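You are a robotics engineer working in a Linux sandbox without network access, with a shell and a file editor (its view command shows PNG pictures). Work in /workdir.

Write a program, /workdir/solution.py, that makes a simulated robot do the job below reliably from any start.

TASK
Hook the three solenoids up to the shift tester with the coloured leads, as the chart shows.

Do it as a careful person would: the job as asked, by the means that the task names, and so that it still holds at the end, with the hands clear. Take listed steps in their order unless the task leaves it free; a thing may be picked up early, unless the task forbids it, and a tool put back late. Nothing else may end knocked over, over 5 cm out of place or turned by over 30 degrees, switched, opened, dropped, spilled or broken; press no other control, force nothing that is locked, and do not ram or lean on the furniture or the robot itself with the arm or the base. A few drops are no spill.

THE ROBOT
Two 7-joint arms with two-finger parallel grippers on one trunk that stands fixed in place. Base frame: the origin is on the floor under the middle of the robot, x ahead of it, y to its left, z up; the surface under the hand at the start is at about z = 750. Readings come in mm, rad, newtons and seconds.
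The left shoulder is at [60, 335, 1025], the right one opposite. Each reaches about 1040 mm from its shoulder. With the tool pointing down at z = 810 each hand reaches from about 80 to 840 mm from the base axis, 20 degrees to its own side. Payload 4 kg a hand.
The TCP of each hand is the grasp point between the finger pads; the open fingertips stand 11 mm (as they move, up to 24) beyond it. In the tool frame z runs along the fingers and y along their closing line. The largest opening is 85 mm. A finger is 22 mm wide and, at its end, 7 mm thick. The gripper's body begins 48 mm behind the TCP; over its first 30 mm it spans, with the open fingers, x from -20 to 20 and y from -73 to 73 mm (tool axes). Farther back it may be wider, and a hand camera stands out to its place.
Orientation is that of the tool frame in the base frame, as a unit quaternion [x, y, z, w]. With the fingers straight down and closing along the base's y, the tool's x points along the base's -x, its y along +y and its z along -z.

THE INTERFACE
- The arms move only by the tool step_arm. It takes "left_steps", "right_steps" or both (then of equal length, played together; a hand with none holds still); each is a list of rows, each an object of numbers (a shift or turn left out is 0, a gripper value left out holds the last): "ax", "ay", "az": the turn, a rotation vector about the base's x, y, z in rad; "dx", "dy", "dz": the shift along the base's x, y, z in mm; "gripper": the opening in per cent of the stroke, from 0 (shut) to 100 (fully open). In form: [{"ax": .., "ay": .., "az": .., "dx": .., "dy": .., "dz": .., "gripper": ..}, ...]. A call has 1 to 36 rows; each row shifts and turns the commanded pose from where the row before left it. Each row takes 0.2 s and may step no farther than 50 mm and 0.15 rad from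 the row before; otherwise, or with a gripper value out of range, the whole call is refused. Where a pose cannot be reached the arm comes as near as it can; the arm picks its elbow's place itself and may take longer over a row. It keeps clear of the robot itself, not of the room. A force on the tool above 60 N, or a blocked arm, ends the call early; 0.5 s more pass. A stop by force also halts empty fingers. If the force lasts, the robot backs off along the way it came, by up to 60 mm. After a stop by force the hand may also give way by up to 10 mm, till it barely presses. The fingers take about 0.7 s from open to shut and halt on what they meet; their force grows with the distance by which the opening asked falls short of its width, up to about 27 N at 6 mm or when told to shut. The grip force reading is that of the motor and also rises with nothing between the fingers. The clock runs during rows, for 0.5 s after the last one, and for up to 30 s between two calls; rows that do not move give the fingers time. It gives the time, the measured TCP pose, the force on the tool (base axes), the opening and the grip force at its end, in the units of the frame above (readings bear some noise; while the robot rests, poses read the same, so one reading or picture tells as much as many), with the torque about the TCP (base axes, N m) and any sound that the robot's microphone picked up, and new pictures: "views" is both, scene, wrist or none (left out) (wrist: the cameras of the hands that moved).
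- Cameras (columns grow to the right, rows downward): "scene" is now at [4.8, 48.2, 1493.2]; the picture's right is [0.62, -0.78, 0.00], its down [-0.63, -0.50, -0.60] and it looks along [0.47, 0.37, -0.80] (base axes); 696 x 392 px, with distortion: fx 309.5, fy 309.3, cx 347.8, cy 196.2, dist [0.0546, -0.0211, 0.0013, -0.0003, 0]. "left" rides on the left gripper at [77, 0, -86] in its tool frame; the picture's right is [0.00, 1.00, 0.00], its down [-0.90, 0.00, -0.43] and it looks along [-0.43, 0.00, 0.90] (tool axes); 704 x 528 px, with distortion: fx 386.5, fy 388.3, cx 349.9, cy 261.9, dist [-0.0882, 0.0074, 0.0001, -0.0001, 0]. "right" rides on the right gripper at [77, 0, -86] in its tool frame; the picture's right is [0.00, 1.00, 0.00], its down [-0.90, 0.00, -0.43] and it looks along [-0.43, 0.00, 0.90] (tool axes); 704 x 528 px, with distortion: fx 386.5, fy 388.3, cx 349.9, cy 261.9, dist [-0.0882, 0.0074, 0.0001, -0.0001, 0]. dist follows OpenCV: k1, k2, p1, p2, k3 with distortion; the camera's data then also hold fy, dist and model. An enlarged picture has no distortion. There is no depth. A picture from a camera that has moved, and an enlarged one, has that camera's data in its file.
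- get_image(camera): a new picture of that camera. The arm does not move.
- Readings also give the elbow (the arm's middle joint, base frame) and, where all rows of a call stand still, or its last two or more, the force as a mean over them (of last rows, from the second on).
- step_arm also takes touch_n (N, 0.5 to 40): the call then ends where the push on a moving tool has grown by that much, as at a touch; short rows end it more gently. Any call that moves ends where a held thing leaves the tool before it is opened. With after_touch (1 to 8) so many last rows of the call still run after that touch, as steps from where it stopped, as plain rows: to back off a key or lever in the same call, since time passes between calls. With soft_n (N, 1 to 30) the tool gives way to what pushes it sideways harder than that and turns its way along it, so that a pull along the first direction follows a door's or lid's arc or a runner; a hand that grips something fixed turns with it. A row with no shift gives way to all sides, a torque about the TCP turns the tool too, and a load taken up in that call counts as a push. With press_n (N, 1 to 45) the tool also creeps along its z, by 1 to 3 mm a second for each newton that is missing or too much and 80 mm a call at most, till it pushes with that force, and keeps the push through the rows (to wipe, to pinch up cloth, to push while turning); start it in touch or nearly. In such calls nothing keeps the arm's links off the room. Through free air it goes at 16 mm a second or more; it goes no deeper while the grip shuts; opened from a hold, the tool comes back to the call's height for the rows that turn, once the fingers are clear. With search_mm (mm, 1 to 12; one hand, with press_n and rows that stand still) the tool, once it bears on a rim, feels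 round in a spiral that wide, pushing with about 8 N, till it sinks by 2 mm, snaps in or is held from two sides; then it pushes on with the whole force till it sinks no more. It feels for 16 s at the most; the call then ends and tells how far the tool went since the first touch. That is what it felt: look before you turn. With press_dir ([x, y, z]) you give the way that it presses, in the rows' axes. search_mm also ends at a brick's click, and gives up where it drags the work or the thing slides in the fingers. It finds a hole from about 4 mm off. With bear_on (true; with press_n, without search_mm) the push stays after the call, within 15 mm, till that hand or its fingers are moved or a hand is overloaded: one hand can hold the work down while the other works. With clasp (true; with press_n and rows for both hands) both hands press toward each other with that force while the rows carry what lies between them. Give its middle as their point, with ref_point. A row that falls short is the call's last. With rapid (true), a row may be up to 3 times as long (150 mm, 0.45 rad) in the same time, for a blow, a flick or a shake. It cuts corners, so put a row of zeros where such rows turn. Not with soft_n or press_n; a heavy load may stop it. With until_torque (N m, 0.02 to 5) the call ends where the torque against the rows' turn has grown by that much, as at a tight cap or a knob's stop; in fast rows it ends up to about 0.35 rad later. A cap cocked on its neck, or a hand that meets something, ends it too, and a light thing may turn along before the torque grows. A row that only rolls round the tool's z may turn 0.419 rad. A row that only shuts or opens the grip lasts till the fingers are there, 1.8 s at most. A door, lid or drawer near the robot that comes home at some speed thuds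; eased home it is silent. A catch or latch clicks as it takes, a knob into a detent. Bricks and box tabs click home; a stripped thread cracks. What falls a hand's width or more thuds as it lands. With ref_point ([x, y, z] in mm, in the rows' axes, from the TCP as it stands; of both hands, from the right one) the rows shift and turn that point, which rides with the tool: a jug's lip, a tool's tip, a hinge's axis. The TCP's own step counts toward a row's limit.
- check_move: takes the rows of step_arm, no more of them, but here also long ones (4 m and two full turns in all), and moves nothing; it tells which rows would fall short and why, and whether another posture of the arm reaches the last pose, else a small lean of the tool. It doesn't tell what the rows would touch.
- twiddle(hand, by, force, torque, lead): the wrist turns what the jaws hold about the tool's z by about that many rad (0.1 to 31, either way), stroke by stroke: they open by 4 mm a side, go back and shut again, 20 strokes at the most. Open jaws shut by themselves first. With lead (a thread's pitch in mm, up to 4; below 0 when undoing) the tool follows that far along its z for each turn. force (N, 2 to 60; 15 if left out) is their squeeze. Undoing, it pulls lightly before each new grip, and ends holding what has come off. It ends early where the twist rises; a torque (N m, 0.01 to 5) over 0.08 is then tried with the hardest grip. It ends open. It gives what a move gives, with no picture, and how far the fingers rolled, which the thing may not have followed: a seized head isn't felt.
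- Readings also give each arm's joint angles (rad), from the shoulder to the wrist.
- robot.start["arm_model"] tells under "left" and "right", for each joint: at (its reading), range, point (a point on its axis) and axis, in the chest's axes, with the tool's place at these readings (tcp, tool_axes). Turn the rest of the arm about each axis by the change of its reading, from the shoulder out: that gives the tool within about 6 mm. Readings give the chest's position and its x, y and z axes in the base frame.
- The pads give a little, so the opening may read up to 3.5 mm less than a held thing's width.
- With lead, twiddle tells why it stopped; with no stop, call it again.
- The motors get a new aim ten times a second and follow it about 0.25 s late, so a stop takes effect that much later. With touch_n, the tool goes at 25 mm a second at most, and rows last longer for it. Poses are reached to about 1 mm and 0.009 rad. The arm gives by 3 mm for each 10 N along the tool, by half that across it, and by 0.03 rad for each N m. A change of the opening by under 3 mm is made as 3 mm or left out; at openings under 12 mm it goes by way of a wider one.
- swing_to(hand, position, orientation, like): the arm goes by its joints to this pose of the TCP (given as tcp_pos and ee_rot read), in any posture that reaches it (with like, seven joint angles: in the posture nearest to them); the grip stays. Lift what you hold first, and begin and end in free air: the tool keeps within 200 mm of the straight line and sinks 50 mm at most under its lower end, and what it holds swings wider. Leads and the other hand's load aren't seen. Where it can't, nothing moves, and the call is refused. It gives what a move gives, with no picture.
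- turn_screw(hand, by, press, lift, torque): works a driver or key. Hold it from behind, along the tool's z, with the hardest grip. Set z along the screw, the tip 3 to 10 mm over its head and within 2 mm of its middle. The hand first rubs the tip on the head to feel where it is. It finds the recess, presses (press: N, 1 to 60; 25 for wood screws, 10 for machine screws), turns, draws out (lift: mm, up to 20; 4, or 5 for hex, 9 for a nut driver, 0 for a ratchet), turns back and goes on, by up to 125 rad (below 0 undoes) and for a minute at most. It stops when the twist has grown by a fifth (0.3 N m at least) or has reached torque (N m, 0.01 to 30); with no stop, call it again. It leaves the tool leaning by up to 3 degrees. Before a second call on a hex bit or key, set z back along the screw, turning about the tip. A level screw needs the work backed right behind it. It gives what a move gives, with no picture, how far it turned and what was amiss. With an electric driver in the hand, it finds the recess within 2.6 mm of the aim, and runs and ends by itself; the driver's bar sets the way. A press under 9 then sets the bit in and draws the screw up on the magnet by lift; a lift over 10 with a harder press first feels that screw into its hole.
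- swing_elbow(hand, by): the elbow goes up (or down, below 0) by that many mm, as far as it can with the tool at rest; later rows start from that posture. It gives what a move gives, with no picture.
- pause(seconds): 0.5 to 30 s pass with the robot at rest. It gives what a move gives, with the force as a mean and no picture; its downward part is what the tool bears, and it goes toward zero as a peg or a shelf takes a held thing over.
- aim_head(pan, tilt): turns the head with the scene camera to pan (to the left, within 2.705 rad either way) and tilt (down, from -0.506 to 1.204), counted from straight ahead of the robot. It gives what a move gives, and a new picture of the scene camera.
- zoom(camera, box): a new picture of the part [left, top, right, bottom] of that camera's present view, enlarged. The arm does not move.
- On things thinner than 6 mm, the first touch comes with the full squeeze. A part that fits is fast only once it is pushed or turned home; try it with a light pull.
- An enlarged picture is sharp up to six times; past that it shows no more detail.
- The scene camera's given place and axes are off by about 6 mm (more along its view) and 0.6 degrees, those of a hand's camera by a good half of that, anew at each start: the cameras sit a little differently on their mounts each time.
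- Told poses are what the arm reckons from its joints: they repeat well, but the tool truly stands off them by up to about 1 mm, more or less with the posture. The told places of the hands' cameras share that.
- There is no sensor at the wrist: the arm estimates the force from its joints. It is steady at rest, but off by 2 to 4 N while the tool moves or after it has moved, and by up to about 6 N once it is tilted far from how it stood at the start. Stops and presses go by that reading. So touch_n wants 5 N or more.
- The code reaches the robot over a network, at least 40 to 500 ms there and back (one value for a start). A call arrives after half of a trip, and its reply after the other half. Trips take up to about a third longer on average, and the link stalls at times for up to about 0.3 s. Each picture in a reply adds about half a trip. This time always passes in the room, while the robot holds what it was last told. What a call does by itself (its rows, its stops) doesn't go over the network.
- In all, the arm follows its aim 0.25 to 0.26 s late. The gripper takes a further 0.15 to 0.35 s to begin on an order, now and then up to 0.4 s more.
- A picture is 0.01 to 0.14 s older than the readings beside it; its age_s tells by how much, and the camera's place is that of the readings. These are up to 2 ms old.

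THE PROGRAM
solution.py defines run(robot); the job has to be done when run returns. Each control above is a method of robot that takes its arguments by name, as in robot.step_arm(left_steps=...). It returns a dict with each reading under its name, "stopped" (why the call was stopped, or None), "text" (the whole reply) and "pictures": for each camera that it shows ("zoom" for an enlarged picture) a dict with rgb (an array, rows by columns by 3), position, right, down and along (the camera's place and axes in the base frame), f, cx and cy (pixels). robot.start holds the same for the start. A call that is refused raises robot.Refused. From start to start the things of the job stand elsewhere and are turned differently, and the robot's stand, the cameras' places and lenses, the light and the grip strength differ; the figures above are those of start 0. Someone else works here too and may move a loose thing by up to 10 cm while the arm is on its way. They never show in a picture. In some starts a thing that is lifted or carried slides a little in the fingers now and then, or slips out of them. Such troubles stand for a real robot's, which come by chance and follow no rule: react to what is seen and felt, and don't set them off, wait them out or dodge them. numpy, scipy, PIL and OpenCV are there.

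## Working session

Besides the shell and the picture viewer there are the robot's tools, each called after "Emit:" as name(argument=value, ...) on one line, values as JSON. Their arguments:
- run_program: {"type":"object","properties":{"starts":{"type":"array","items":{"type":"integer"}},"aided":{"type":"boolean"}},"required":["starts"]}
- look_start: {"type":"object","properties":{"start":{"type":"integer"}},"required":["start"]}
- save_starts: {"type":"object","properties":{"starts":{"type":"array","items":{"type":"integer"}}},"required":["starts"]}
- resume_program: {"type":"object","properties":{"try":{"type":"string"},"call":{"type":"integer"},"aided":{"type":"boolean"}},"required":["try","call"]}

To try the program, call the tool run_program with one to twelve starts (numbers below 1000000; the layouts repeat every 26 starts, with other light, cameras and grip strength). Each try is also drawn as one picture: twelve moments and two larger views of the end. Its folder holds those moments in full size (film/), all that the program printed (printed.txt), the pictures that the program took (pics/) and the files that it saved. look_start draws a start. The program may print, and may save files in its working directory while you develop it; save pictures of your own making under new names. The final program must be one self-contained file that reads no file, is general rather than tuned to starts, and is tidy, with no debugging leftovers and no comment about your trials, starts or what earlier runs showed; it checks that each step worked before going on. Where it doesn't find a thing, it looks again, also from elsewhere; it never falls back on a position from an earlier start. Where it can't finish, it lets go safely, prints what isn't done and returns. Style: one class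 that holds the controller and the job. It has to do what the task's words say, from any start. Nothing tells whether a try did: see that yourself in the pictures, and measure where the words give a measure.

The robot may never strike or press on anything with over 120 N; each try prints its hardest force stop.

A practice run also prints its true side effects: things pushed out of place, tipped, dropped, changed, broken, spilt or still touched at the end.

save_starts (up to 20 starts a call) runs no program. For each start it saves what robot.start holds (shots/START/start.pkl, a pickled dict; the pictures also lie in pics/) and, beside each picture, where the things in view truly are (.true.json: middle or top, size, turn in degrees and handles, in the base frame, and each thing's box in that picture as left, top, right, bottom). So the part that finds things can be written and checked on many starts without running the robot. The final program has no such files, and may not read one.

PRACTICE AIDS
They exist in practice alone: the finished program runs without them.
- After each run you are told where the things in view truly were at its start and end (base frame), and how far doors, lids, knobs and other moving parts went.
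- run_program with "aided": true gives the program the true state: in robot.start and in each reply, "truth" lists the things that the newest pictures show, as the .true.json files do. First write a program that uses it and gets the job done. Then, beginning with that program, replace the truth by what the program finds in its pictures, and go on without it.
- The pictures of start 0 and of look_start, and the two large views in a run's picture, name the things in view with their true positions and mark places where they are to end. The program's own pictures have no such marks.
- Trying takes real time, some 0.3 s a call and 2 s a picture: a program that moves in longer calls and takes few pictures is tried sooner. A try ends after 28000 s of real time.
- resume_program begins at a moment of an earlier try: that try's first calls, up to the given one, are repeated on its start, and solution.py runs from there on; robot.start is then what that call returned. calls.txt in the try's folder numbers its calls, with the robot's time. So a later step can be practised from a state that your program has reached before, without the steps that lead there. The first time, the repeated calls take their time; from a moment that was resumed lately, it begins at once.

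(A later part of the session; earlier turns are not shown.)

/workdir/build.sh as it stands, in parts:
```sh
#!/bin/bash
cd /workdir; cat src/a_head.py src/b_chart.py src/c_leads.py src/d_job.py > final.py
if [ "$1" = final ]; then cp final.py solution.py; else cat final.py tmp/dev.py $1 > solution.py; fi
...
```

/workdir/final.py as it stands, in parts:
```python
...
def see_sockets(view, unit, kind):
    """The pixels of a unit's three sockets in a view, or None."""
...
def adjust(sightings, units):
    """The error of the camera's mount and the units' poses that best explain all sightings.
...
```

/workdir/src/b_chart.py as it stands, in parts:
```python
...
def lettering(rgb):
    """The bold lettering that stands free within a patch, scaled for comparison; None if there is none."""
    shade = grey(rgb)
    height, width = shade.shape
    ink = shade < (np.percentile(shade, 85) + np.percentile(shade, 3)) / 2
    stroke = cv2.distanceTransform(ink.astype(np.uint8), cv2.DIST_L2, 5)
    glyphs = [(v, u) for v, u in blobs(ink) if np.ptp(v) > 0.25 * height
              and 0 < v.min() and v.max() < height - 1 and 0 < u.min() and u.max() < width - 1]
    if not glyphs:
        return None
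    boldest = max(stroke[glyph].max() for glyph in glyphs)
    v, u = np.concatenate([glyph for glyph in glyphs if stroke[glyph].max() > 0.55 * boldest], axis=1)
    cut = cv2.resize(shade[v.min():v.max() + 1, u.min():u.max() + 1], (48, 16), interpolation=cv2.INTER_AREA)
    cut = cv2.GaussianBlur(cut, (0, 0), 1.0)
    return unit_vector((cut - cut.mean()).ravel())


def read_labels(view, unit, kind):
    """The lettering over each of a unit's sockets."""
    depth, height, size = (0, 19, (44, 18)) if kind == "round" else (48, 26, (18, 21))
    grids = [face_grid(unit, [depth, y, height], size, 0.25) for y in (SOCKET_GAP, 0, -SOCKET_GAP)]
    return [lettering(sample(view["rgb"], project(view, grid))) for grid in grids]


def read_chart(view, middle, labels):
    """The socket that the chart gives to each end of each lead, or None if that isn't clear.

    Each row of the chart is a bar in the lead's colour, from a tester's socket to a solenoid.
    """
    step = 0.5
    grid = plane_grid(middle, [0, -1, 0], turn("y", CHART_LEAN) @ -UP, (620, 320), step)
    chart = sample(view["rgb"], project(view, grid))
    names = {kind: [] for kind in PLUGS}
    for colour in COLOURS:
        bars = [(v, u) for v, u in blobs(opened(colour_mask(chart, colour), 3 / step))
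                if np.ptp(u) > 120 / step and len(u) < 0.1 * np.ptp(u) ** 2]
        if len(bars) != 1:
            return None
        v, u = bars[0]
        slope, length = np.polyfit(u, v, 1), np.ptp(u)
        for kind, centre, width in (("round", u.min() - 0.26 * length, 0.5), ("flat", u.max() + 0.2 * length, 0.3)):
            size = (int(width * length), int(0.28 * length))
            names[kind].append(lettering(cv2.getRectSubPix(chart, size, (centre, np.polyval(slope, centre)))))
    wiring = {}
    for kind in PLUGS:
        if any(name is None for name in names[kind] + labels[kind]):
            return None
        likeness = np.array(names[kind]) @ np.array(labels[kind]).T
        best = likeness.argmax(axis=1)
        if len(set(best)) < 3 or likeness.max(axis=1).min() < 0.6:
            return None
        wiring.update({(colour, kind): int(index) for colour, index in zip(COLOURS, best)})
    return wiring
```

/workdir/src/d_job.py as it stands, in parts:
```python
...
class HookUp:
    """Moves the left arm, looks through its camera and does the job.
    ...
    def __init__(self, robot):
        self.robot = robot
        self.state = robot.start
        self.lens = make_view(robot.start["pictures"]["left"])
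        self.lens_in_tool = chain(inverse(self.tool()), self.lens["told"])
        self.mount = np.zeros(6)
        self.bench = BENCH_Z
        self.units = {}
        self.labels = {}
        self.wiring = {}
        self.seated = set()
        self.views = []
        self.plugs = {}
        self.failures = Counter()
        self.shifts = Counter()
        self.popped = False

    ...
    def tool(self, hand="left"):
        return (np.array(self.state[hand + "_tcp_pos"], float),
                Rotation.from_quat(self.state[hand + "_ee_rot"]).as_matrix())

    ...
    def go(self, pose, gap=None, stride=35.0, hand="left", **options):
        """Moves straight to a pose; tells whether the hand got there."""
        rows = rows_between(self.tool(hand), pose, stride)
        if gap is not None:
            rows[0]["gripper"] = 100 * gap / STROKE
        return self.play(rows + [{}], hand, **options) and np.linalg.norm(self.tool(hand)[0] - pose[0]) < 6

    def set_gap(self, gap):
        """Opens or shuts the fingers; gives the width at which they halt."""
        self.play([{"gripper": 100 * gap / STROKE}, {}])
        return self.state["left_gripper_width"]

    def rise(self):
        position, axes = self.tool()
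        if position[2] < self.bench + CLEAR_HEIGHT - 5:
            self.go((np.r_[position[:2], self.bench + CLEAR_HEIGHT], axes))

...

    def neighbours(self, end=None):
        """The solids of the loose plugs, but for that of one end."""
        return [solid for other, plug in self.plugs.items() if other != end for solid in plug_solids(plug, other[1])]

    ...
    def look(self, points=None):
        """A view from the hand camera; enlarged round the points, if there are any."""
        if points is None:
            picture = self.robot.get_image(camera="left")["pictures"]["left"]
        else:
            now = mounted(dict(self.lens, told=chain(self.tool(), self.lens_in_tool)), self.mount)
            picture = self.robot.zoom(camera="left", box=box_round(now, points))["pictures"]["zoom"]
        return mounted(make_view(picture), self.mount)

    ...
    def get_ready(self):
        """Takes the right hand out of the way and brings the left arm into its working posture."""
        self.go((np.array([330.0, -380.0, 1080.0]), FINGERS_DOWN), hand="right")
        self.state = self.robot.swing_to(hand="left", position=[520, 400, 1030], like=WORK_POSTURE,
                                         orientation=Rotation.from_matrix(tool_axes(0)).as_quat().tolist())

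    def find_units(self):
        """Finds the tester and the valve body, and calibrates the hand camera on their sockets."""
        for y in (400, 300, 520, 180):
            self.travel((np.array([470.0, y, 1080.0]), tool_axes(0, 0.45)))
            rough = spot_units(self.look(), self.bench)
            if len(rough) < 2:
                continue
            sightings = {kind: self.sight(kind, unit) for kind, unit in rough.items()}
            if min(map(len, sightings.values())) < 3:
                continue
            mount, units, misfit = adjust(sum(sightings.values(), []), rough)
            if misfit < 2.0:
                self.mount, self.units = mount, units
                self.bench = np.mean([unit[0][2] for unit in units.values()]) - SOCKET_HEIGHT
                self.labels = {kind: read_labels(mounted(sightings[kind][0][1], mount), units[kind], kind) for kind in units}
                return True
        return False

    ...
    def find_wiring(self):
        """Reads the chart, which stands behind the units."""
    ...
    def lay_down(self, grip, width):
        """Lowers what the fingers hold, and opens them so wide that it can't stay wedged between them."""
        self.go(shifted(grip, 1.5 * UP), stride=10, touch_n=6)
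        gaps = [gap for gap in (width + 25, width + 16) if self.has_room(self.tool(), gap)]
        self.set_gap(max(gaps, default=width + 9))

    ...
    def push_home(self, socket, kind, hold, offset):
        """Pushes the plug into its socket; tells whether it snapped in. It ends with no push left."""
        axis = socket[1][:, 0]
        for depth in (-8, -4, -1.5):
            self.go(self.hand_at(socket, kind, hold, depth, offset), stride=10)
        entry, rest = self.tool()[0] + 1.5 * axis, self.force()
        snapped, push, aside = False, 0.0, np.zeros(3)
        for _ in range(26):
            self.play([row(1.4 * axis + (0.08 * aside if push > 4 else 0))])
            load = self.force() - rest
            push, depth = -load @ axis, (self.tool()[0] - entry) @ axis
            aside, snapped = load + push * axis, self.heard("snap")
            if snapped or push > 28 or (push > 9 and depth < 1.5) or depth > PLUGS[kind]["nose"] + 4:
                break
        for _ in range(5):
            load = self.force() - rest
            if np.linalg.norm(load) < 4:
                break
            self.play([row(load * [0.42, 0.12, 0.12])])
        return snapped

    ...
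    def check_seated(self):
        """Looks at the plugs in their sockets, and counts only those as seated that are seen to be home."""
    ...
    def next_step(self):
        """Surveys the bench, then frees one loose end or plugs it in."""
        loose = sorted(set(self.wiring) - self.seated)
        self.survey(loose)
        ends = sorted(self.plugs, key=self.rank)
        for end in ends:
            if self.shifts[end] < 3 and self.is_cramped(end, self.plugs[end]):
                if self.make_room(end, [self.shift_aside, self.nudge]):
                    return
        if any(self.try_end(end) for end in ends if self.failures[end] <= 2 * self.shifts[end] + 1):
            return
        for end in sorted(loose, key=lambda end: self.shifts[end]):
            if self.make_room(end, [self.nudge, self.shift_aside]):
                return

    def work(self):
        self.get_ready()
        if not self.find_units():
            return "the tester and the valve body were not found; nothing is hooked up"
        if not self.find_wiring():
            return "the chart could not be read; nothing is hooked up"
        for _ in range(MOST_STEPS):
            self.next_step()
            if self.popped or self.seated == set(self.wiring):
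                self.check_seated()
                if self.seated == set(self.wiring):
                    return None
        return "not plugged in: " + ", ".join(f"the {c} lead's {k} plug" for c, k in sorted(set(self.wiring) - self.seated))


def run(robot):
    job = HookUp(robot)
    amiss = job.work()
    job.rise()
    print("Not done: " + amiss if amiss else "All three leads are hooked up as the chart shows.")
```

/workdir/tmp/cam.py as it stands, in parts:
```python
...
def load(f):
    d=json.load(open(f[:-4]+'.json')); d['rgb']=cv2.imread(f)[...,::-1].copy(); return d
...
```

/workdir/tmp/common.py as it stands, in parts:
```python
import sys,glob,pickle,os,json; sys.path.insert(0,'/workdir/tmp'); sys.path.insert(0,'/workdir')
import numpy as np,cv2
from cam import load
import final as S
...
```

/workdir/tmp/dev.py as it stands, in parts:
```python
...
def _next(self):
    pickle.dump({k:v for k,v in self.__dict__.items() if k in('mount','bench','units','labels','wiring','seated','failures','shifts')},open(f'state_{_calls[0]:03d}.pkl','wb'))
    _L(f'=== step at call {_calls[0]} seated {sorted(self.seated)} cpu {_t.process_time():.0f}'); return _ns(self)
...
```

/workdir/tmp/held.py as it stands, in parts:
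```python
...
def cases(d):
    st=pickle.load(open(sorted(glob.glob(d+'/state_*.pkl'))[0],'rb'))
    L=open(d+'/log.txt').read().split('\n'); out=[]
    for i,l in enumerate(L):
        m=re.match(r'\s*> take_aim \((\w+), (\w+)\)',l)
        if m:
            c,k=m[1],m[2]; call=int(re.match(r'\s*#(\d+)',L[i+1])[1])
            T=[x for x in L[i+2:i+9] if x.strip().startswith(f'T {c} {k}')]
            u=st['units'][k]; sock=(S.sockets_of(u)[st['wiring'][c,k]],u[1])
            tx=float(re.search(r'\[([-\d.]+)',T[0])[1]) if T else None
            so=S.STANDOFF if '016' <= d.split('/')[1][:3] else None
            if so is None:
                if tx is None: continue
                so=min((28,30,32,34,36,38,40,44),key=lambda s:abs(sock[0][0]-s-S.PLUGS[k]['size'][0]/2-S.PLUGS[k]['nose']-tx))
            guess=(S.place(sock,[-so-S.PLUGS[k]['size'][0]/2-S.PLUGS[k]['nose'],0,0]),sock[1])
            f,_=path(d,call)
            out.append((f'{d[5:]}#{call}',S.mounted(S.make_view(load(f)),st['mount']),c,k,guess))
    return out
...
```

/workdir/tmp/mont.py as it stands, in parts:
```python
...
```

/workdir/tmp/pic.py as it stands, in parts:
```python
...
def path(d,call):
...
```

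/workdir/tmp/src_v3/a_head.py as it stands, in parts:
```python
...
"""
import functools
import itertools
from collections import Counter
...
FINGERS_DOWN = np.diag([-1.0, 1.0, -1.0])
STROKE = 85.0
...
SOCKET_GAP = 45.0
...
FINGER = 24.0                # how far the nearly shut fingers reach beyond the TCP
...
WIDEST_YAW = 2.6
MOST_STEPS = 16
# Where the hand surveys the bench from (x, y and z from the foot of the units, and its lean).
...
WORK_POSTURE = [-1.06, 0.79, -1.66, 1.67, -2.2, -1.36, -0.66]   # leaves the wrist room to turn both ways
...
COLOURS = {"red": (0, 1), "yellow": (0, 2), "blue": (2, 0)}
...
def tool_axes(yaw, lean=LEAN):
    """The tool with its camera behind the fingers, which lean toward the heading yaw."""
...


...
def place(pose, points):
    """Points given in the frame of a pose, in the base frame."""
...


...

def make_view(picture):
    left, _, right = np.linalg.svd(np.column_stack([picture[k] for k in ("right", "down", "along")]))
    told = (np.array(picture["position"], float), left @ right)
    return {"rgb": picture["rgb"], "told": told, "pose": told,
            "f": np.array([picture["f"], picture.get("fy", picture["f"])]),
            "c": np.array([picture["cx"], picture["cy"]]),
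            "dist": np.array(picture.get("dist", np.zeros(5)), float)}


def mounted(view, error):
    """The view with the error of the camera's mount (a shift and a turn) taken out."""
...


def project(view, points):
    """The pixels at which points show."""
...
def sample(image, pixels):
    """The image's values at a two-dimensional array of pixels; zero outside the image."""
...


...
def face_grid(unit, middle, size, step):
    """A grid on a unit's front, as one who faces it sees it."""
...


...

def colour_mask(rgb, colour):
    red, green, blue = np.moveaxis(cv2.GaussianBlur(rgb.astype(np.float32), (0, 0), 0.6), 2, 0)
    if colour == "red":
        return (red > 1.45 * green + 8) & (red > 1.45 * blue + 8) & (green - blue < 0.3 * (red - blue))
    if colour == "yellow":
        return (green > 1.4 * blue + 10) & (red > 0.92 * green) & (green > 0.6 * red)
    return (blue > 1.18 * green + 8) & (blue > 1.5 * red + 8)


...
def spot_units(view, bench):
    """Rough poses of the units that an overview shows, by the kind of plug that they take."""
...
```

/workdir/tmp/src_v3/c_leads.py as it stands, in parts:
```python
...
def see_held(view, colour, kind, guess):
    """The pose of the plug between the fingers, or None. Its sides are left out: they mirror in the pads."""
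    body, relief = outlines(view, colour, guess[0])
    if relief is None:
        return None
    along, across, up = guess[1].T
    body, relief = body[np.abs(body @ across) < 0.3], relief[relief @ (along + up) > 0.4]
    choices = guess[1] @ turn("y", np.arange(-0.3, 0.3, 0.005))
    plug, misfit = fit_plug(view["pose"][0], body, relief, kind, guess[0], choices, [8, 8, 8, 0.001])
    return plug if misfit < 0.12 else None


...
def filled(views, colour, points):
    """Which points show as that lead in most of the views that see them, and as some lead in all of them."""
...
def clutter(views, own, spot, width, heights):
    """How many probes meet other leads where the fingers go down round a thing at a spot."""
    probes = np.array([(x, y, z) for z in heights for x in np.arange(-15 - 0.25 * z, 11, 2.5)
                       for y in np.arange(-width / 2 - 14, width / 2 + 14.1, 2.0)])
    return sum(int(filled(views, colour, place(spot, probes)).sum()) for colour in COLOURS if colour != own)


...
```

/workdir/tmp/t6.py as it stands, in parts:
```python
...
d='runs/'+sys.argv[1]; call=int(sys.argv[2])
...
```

```bash
cd /workdir && cat > tmp/t14.py <<'E'
import re,glob,numpy as np
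R=[]
for f in sorted(glob.glob('runs/01[46]*/log.txt')):
    L=open(f).read().split('\n'); rows=None
    for l in L:
        t=l.strip()
        if t.startswith('> push_home'): rows=[]; kind='flat' if ' flat ' in t else 'round'
        elif t.startswith('< push_home'):
            P=np.array(rows); e=P[2,0]+1.5; push=P[2,1]-P[3:,1]; d=P[3:,0]-e
            i=np.argmax(push>11); R.append((kind,'True' in t,round(d[i],1),round(push.max())))
            rows=None
        elif rows is not None:
            m=re.match(r'#(\d+) (\d+)s p\[(.*?),.*F\[(.*?),',t)
            if m: rows.append((float(m[3]),float(m[4])))
for k in('flat','round'): print(k,sorted((float(r[2]),r[3]) for r in R if r[0]==k and r[1])[:12],[r for r in R if r[0]==k and not r[1]])
E
python3 tmp/t14.py
python3 - <<'E'
def sub(p,a,b):
    s=open(p).read(); assert s.count(a)==1,(p,a,s.count(a)); open(p,'w').write(s.replace(a,b))
A,B,C,D='src/a_head.py','src/b_chart.py','src/c_leads.py','src/d_job.py'
sub(A,'''        return (green > 1.4 * blue + 10) & (red > 0.92 * green) & (green > 0.6 * red)''','''        return (green > 1.4 * blue + 10) & (red > 0.92 * green) & (green - blue > 0.47 * (red - blue))''')
sub(A,'''def colour_mask(rgb, colour):''','''def white_balance(rgb):
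    """The gains of the three channels that make the lightest things in a picture white."""
    pixels = rgb[rgb.max(axis=2) < 250].astype(float)
    white = np.median(pixels[pixels.sum(axis=1) >= np.percentile(pixels.sum(axis=1), 87)], axis=0)
    return np.clip(white.mean() / white, 0.85, 1.15)


def colour_mask(rgb, colour):''')
sub(A,'MOST_STEPS = 16','MOST_STEPS = 30')
sub(A,'import functools\n','import contextlib\nimport functools\n')
sub(A,'''def make_view(picture):
''','''def make_view(picture, gains=1.0):
''')
sub(A,'''    return {"rgb": picture["rgb"], "told": told, "pose": told,''','''    return {"rgb": np.clip(picture["rgb"] * gains + 0.5, 0, 255).astype(np.uint8), "told": told, "pose": told,''')
# chart: labels from every sighting
sub(B,'''def read_labels(view, unit, kind):
    """The lettering over each of a unit's sockets."""
    depth, height, size = (0, 19, (44, 18)) if kind == "round" else (48, 26, (18, 21))
    grids = [face_grid(unit, [depth, y, height], size, 0.25) for y in (SOCKET_GAP, 0, -SOCKET_GAP)]
    return [lettering(sample(view["rgb"], project(view, grid))) for grid in grids]
''','''def read_labels(views, unit, kind):
    """The lettering over each of a unit's sockets, as each of the views shows it."""
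    depth, height, size = (0, 19, (44, 18)) if kind == "round" else (48, 26, (18, 21))
    grids = [face_grid(unit, [depth, y, height], size, 0.25) for y in (SOCKET_GAP, 0, -SOCKET_GAP)]
    return np.array([[lettering(sample(view["rgb"], project(view, grid))) for grid in grids] for view in views])
''')
sub(B,'''scaled for comparison; None if there is none."""''','''as a unit vector to compare; else zeros."""''')
sub(B,'''    if not glyphs:
        return None
''','''    if not glyphs:
        return np.zeros(48 * 16)
''')
sub(B,'''        if any(name is None for name in names[kind] + labels[kind]):
            return None
        likeness = np.array(names[kind]) @ np.array(labels[kind]).T
        best = likeness.argmax(axis=1)
        if len(set(best)) < 3 or likeness.max(axis=1).min() < 0.6:''','''        likeness = (labels[kind] @ np.transpose(names[kind])).max(axis=0).T
        best = likeness.argmax(axis=1)
        if len(set(best)) < 3 or likeness.max(axis=1).min() < 0.72:''')
sub(C,'''    return plug if misfit < 0.12 else None''','''    return plug if misfit < (0.3 if np.linalg.norm(plug[0] - guess[0]) < 4 else 0.12) else None''')
sub(C,'''    """How many probes meet other leads where the fingers go down round a thing at a spot."""
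    probes = np.array([(x, y, z) for z in heights for x in np.arange(-15 - 0.25 * z, 11, 2.5)
                       for y in np.arange(-width / 2 - 14, width / 2 + 14.1, 2.0)])
    return sum(int(filled(views, colour, place(spot, probes)).sum()) for colour in COLOURS if colour != own)
''','''    """How much of other leads is where the fingers go down round a thing at a spot.

    What would come between the fingers counts for more than what they would push aside.
    """
    probes = np.array([(x, y, z) for z in heights for x in np.arange(-15 - 0.25 * z, 11, 2.5)
                       for y in np.arange(-width / 2 - 14, width / 2 + 14.1, 2.0)])
    weights = np.where(np.abs(probes[:, 1]) < width / 2 + 5, 1.0, 0.2)
    return sum(weights @ filled(views, colour, place(spot, probes)) for colour in COLOURS if colour != own)
''')
sub(D,'''        self.mount = np.zeros(6)
''','''        self.mount = np.zeros(6)
        self.gains = np.ones(3)
''')
sub(D,'''mounted(make_view(picture), self.mount)''','''mounted(make_view(picture, self.gains), self.mount)''')
sub(D,'''        """Takes the right hand out of the way and brings the left arm into its working posture."""
        self.go((np.array([330.0, -380.0, 1080.0]), FINGERS_DOWN), hand="right")
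        self.state = self.robot.swing_to(hand="left", position=[520, 400, 1030], like=WORK_POSTURE,
                                         orientation=Rotation.from_matrix(tool_axes(0)).as_quat().tolist())
''','''        """Takes the right hand out of the way and brings the left arm into its working posture."""
        self.go((np.array([330.0, -380.0, 1080.0]), FINGERS_DOWN), hand="right")
        axes = tool_axes(0)
        for detour in ([480, 440, 1100], [560, 360, 1060], [420, 400, 1060]):
            with contextlib.suppress(self.robot.Refused):
                self.state = self.robot.swing_to(hand="left", position=[520, 400, 1030], like=WORK_POSTURE,
                                                 orientation=Rotation.from_matrix(axes).as_quat().tolist())
            if np.abs(np.subtract(self.state["left_joint angles"], WORK_POSTURE)).max() < 1.0:
                return
            self.go((np.array(detour, float), axes))
''')
sub(D,'''            rough = spot_units(self.look(), self.bench)
''','''            self.gains *= white_balance(self.look()["rgb"])
            rough = spot_units(self.look(), self.bench)
''')
sub(D,'''                self.labels = {kind: read_labels(mounted(sightings[kind][0][1], mount), units[kind], kind) for kind in units}
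''','''                for kind, unit in units.items():
                    self.labels[kind] = read_labels([mounted(view, mount) for _, view, _ in sightings[kind]], unit, kind)
''')
sub(D,'''(push > 9 and depth < 1.5)''','''(push > 11 and depth < 2.2)''')
s=open(D).read()
s=s[:s.index('    def work(self):')]+'''    def work(self):
        """Does the job; tells what is left undone, or gives None."""
        self.get_ready()
        if not self.find_units():
            return "the tester and the valve body were not found; nothing is hooked up"
        if not self.find_wiring():
            return "the chart could not be read; nothing is hooked up"
        for _ in range(MOST_STEPS):
            self.next_step()
            if self.popped or not self.loose_ends():
                self.check_seated()
                if not self.loose_ends():
                    return None
        return self.unplugged()

    def unplugged(self):
        names = [f"the {colour} lead's {kind} plug" for colour, kind in self.loose_ends()]
        return "not plugged in: " + (", ".join(names) if self.wiring else "all three leads")

    def let_go(self):
        """Lays down what the fingers may still hold, and lifts the open hand clear."""
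        width = self.state["left_gripper_width"]
        if width > 2 and self.state["left_finger_force"] > 10:
            position, axes = self.tool()
            self.lay_down((np.r_[position[:2], self.bench + FINGER], axes), width)
        self.rise()
        self.set_gap(STROKE)


def run(robot):
    job = HookUp(robot)
    try:
        amiss = job.work()
    except robot.Refused as refusal:
        amiss = f"a call was refused ({refusal}); {job.unplugged()}"
    with contextlib.suppress(robot.Refused):
        job.let_go()
    print("Not done: " + amiss if amiss else "All three leads are hooked up as the chart shows.")
'''
s=s.replace('''        loose = sorted(set(self.wiring) - self.seated)
''','''        loose = self.loose_ends()
''').replace('''    def neighbours(self, end=None):''','''    def loose_ends(self):
        return sorted(set(self.wiring) - self.seated)

    def neighbours(self, end=None):''')
open(D,'w').write(s)
E
sed -i "s/if k in('mount',/if k in('gains','mount',/" tmp/dev.py; ./build.sh; cat tmp/t6.py; grep -h "^#2 " runs/016*/log.txt | cut -c1-200
```

```text
flat [(3.0, 15), (3.2, 16), (3.4, 16), (4.0, 17), (4.1, 15), (4.1, 17), (4.2, 15), (4.3, 13), (4.3, 15), (4.4, 16), (4.5, 15), (4.5, 15)] [('flat', False, np.float64(1.9), 28)]
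round [(4.6, 15), (4.7, 15), (4.8, 14), (5.3, 16), (5.4, 15), (5.4, 16), (5.4, 17), (5.5, 14), (5.6, 15), (5.8, 14), (5.8, 15), (5.9, 16)] []
# offline: replay one step's decisions from a run's pictures:  t6.py run call
from common import *
import time, pic
d='runs/'+sys.argv[1]; call=int(sys.argv[2])
st=pickle.load(open(f'{d}/state_{call:03d}.pkl','rb'))
class R: start=pickle.load(open(glob.glob('shots/*/start.pkl')[0],'rb'))
J=S.HookUp(R); J.__dict__.update(st)
f0=pic.path(d,call+1)[0]; F=[f for f in files(d) if f>=f0]
nxt=[int(f[-7:-4]) for f in sorted(glob.glob(d+'/state_*.pkl')) if int(f[-7:-4])>call]
if nxt: F=[f for f in F if f<pic.path(d,nxt[0]+1)[0]]
wide=iter([f for f in F if 'left' in f]); Z=[S.mounted(S.make_view(load(f)),J.mount) for f in F if 'zoom' in f]
J.travel=lambda *a:True
def look(points=None):
    if points is None: return S.mounted(S.make_view(load(next(wide))),J.mount)
    return min(Z,key=lambda v:np.linalg.norm(S.project(v,points.mean(0))-[352,264]))
J.look=look
t=time.process_time(); J.survey(sorted(set(J.wiring)-J.seated)); print('survey',round(time.process_time()-t,1))
def sd(g,*a,**k): print('    down',g[0],round(S.yaw_of(g[1]),2)); return True
J.set_down_at=sd; J.take=lambda g,*a,**k: sd(g) and False
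J.play=lambda rows,**k: print('    drag',np.sum([[r['dx'],r['dy']] for r in rows],0))
op=J.open_place
def o(*a): r=op(*a); print('    goal',r and (r[0],round(S.yaw_of(r[1]),2))); return r
J.open_place=o
for e in sorted(J.plugs,key=J.rank):
    p=J.plugs[e]; c0=J.crowding(e,p); t=time.process_time(); v=J.look_closely(e) if Z else None; p=J.plugs[e]
    print(e,p[0],'yaw %.2f roll %.2f'%(S.heading(p[1][:,0]),S.roll_of(p)),'cramped',J.is_cramped(e,p),'crowd %.0f %.0f'%(c0,J.crowding(e,p)),v and S.clutter([v],e[0],S.on_bench(p,J.bench),S.PLUGS[e[1]]['size'][1],S.LYING),round(time.process_time()-t,1))
    if len(sys.argv)>3:
        t=time.process_time(); J.shift_aside(e); Z and J.nudge(e); print('   ',round(time.process_time()-t,1))
#2 15s p[519.9, 400.3, 1030.0] F[1.1, -0.2, 0.1] w85.0/0.0  [-1.07  0.76 -1.63  1.68 -2.23 -1.32 -0.63]
#2 14s p[519.8, 400.5, 1029.8] F[1.0, 3.8, 0.3] w85.2/0.0  [-1.07  0.75 -1.62  1.67 -2.24 -1.32 -0.63]
#2 14s p[519.9, 400.0, 1030.2] F[0.2, -0.1, 1.5] w85.1/0.1  [-1.07  0.75 -1.62  1.67 -2.24 -1.32 -0.63]
#2 13s p[520.5, 400.2, 1030.5] F[0.2, -0.1, -1.0] w85.3/0.0  [-1.07  0.75 -1.62  1.67 -2.24 -1.32 -0.64]
#2 14s p[520.2, 400.4, 1029.9] F[0.4, 0.0, -0.8] w85.2/0.1  [-1.07  0.75 -1.63  1.67 -2.24 -1.32 -0.63]
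#2 14s p[519.9, 399.7, 1029.7] F[-0.5, 1.1, 0.0] w85.2/0.1  [-1.07  0.76 -1.63  1.67 -2.23 -1.33 -0.64]
#2 13s p[519.7, 400.3, 1030.0] F[-0.9, 0.4, 0.6] w85.2/0.0  [-1.07  0.75 -1.62  1.67 -2.24 -1.32 -0.63]
#2 13s p[519.9, 400.2, 1030.0] F[-0.7, 0.5, -0.3] w85.1/0.0  [-1.07  0.74 -1.62  1.68 -2.24 -1.31 -0.64]
```

```bash
cd /workdir && cat > tmp/t10.py <<'E'
from common import *
from pic import path
for d in sys.argv[1:]:
    o=4 if d[5:8]<='016' else 5
    g=S.white_balance(load(path(d,4)[0])['rgb'])
    def V(call):
        f,_=path(d,call); return S.make_view(load(f),g)
    rough=S.spot_units(V(o),750)
    sight={k:[] for k in rough}
    calls=iter(range(o+2,o+18,2))
    for k,u in rough.items():
        for i in range(4):
            v=V(next(calls)); p=S.see_sockets(v,u,k)
            if p is not None: sight[k].append((k,v,p))
    mount,units,mis=S.adjust(sum(sight.values(),[]),rough)
    labels={k:S.read_labels([S.mounted(s[1],mount) for s in sight[k]],units[k],k) for k in units}
    behind = np.mean([S.place(unit, [215, -15, 105]) for unit in units.values()], axis=0)
    _l=S.lettering; N=[]
    def L(rgb): r=_l(rgb); N.append(r); return r
    S.lettering=L
    w=S.read_chart(S.mounted(V(o+18),mount),behind,labels)
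    S.lettering=_l
    out=''
    for i,k in enumerate(('round','flat')):
        K=(labels[k]@np.array(N[i::2]).T).max(0).T; K.sort(axis=1); out+=f' {k} best {K[:,2]} second {K[:,1].max():.2f}'
    print(d,g,[len(s) for s in sight.values()],round(mis,2),w and list(w.values()),out,flush=True)
E
python3 tmp/t10.py runs/016_start{27,29,30,5}
sed -i "s/S.make_view(load(f)),st/S.make_view(load(f),S.white_balance(load(path(d,4)[0])['rgb'])),st/" tmp/held.py; python3 tmp/held.py runs/016_start{0,5,8,17,28,29,30} runs/014_start{11,20,22}; python3 tmp/t11.py
sed -i "s/S.make_view(load(f))/S.make_view(load(f),J.gains)/; s/S.make_view(load(next(wide)))/S.make_view(load(next(wide)),J.gains)/" tmp/t6.py; python3 tmp/t6.py 016_start0 167; python3 tmp/t6.py 016_start0 305;  python3 tmp/t6.py 016_start5 158
```

```text
runs/016_start27 [0.94 1.   1.06] [4, 4] 0.22 [0, 1, 2, 1, 2, 0]  round best [0.96 0.98 0.96] second 0.34 flat best [0.98 0.99 0.99] second 0.64
runs/016_start29 [0.94 0.99 1.09] [4, 4] 0.31 [0, 1, 2, 1, 2, 0]  round best [0.98 0.98 0.97] second 0.31 flat best [0.98 1.   0.99] second 0.58
runs/016_start30 [0.94 1.01 1.05] [4, 4] 0.31 [0, 1, 2, 1, 2, 0]  round best [0.98 0.98 0.98] second 0.34 flat best [0.99 1.   1.  ] second 0.61
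runs/016_start5 [1.03 1.   0.97] [4, 4] 0.77 [0, 1, 2, 1, 2, 0]  round best [0.98 0.99 0.99] second 0.35 flat best [0.99 0.99 1.  ] second 0.60
68
[0.05 0.05 0.04 0.04 0.04 0.04 0.04 0.04 0.04 0.04 0.04 0.04 0.04 0.04 0.04 0.04 0.04 0.03 0.03 0.03 0.03 0.03 0.03 0.03 0.03 0.03 0.03 0.03 0.03 0.03 0.03 0.03 0.03
 0.03 0.03 0.03 0.03 0.03 0.03 0.03 0.03 0.03 0.03 0.03 0.03 0.03 0.03 0.03 0.03 0.03 0.03 0.03 0.03 0.03 0.03 0.03 0.03 0.03 0.03 0.03 0.02 0.02 0.02 0.02 0.02 0.02
 0.02 0.02]
survey 2.3
('blue', 'round') [575.64 591.65 758.16] yaw 0.44 roll 0.00 cramped False crowd 4 4 0.2 0.4
('red', 'flat') [568.35 305.41 758.16] yaw -1.22 roll 0.00 cramped False crowd 7 5 5.4 0.4
('red', 'round') [541.6  727.63 758.16] yaw 1.82 roll 0.00 cramped False crowd 0 0 0.0 0.3
('yellow', 'round') [601.1  576.88 758.16] yaw 1.06 roll 0.00 cramped False crowd 0 1 2.2000000000000006 0.3
survey 1.7
('red', 'flat') [568.9  298.   758.16] yaw -1.36 roll 0.00 cramped False crowd 8 6 3.4000000000000004 0.4
('yellow', 'round') [569.86 575.97 758.16] yaw 1.10 roll 0.00 cramped False crowd 1 2 0.0 0.4
survey 1.8
('red', 'flat') [502.51 217.48 757.27] yaw -1.82 roll 0.00 cramped False crowd 20 22 12.4 0.4
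('yellow', 'flat') [477.53 234.09 757.27] yaw -1.52 roll 0.00 cramped False crowd 7 6 2.8000000000000007 0.4
('red', 'round') [453.44 629.3  757.27] yaw 1.70 roll 0.00 cramped False crowd 3 6 4.6 0.4
('yellow', 'round') [438.67 656.4  757.27] yaw 1.56 roll 0.00 cramped False crowd 3 6 13.8 0.4
```

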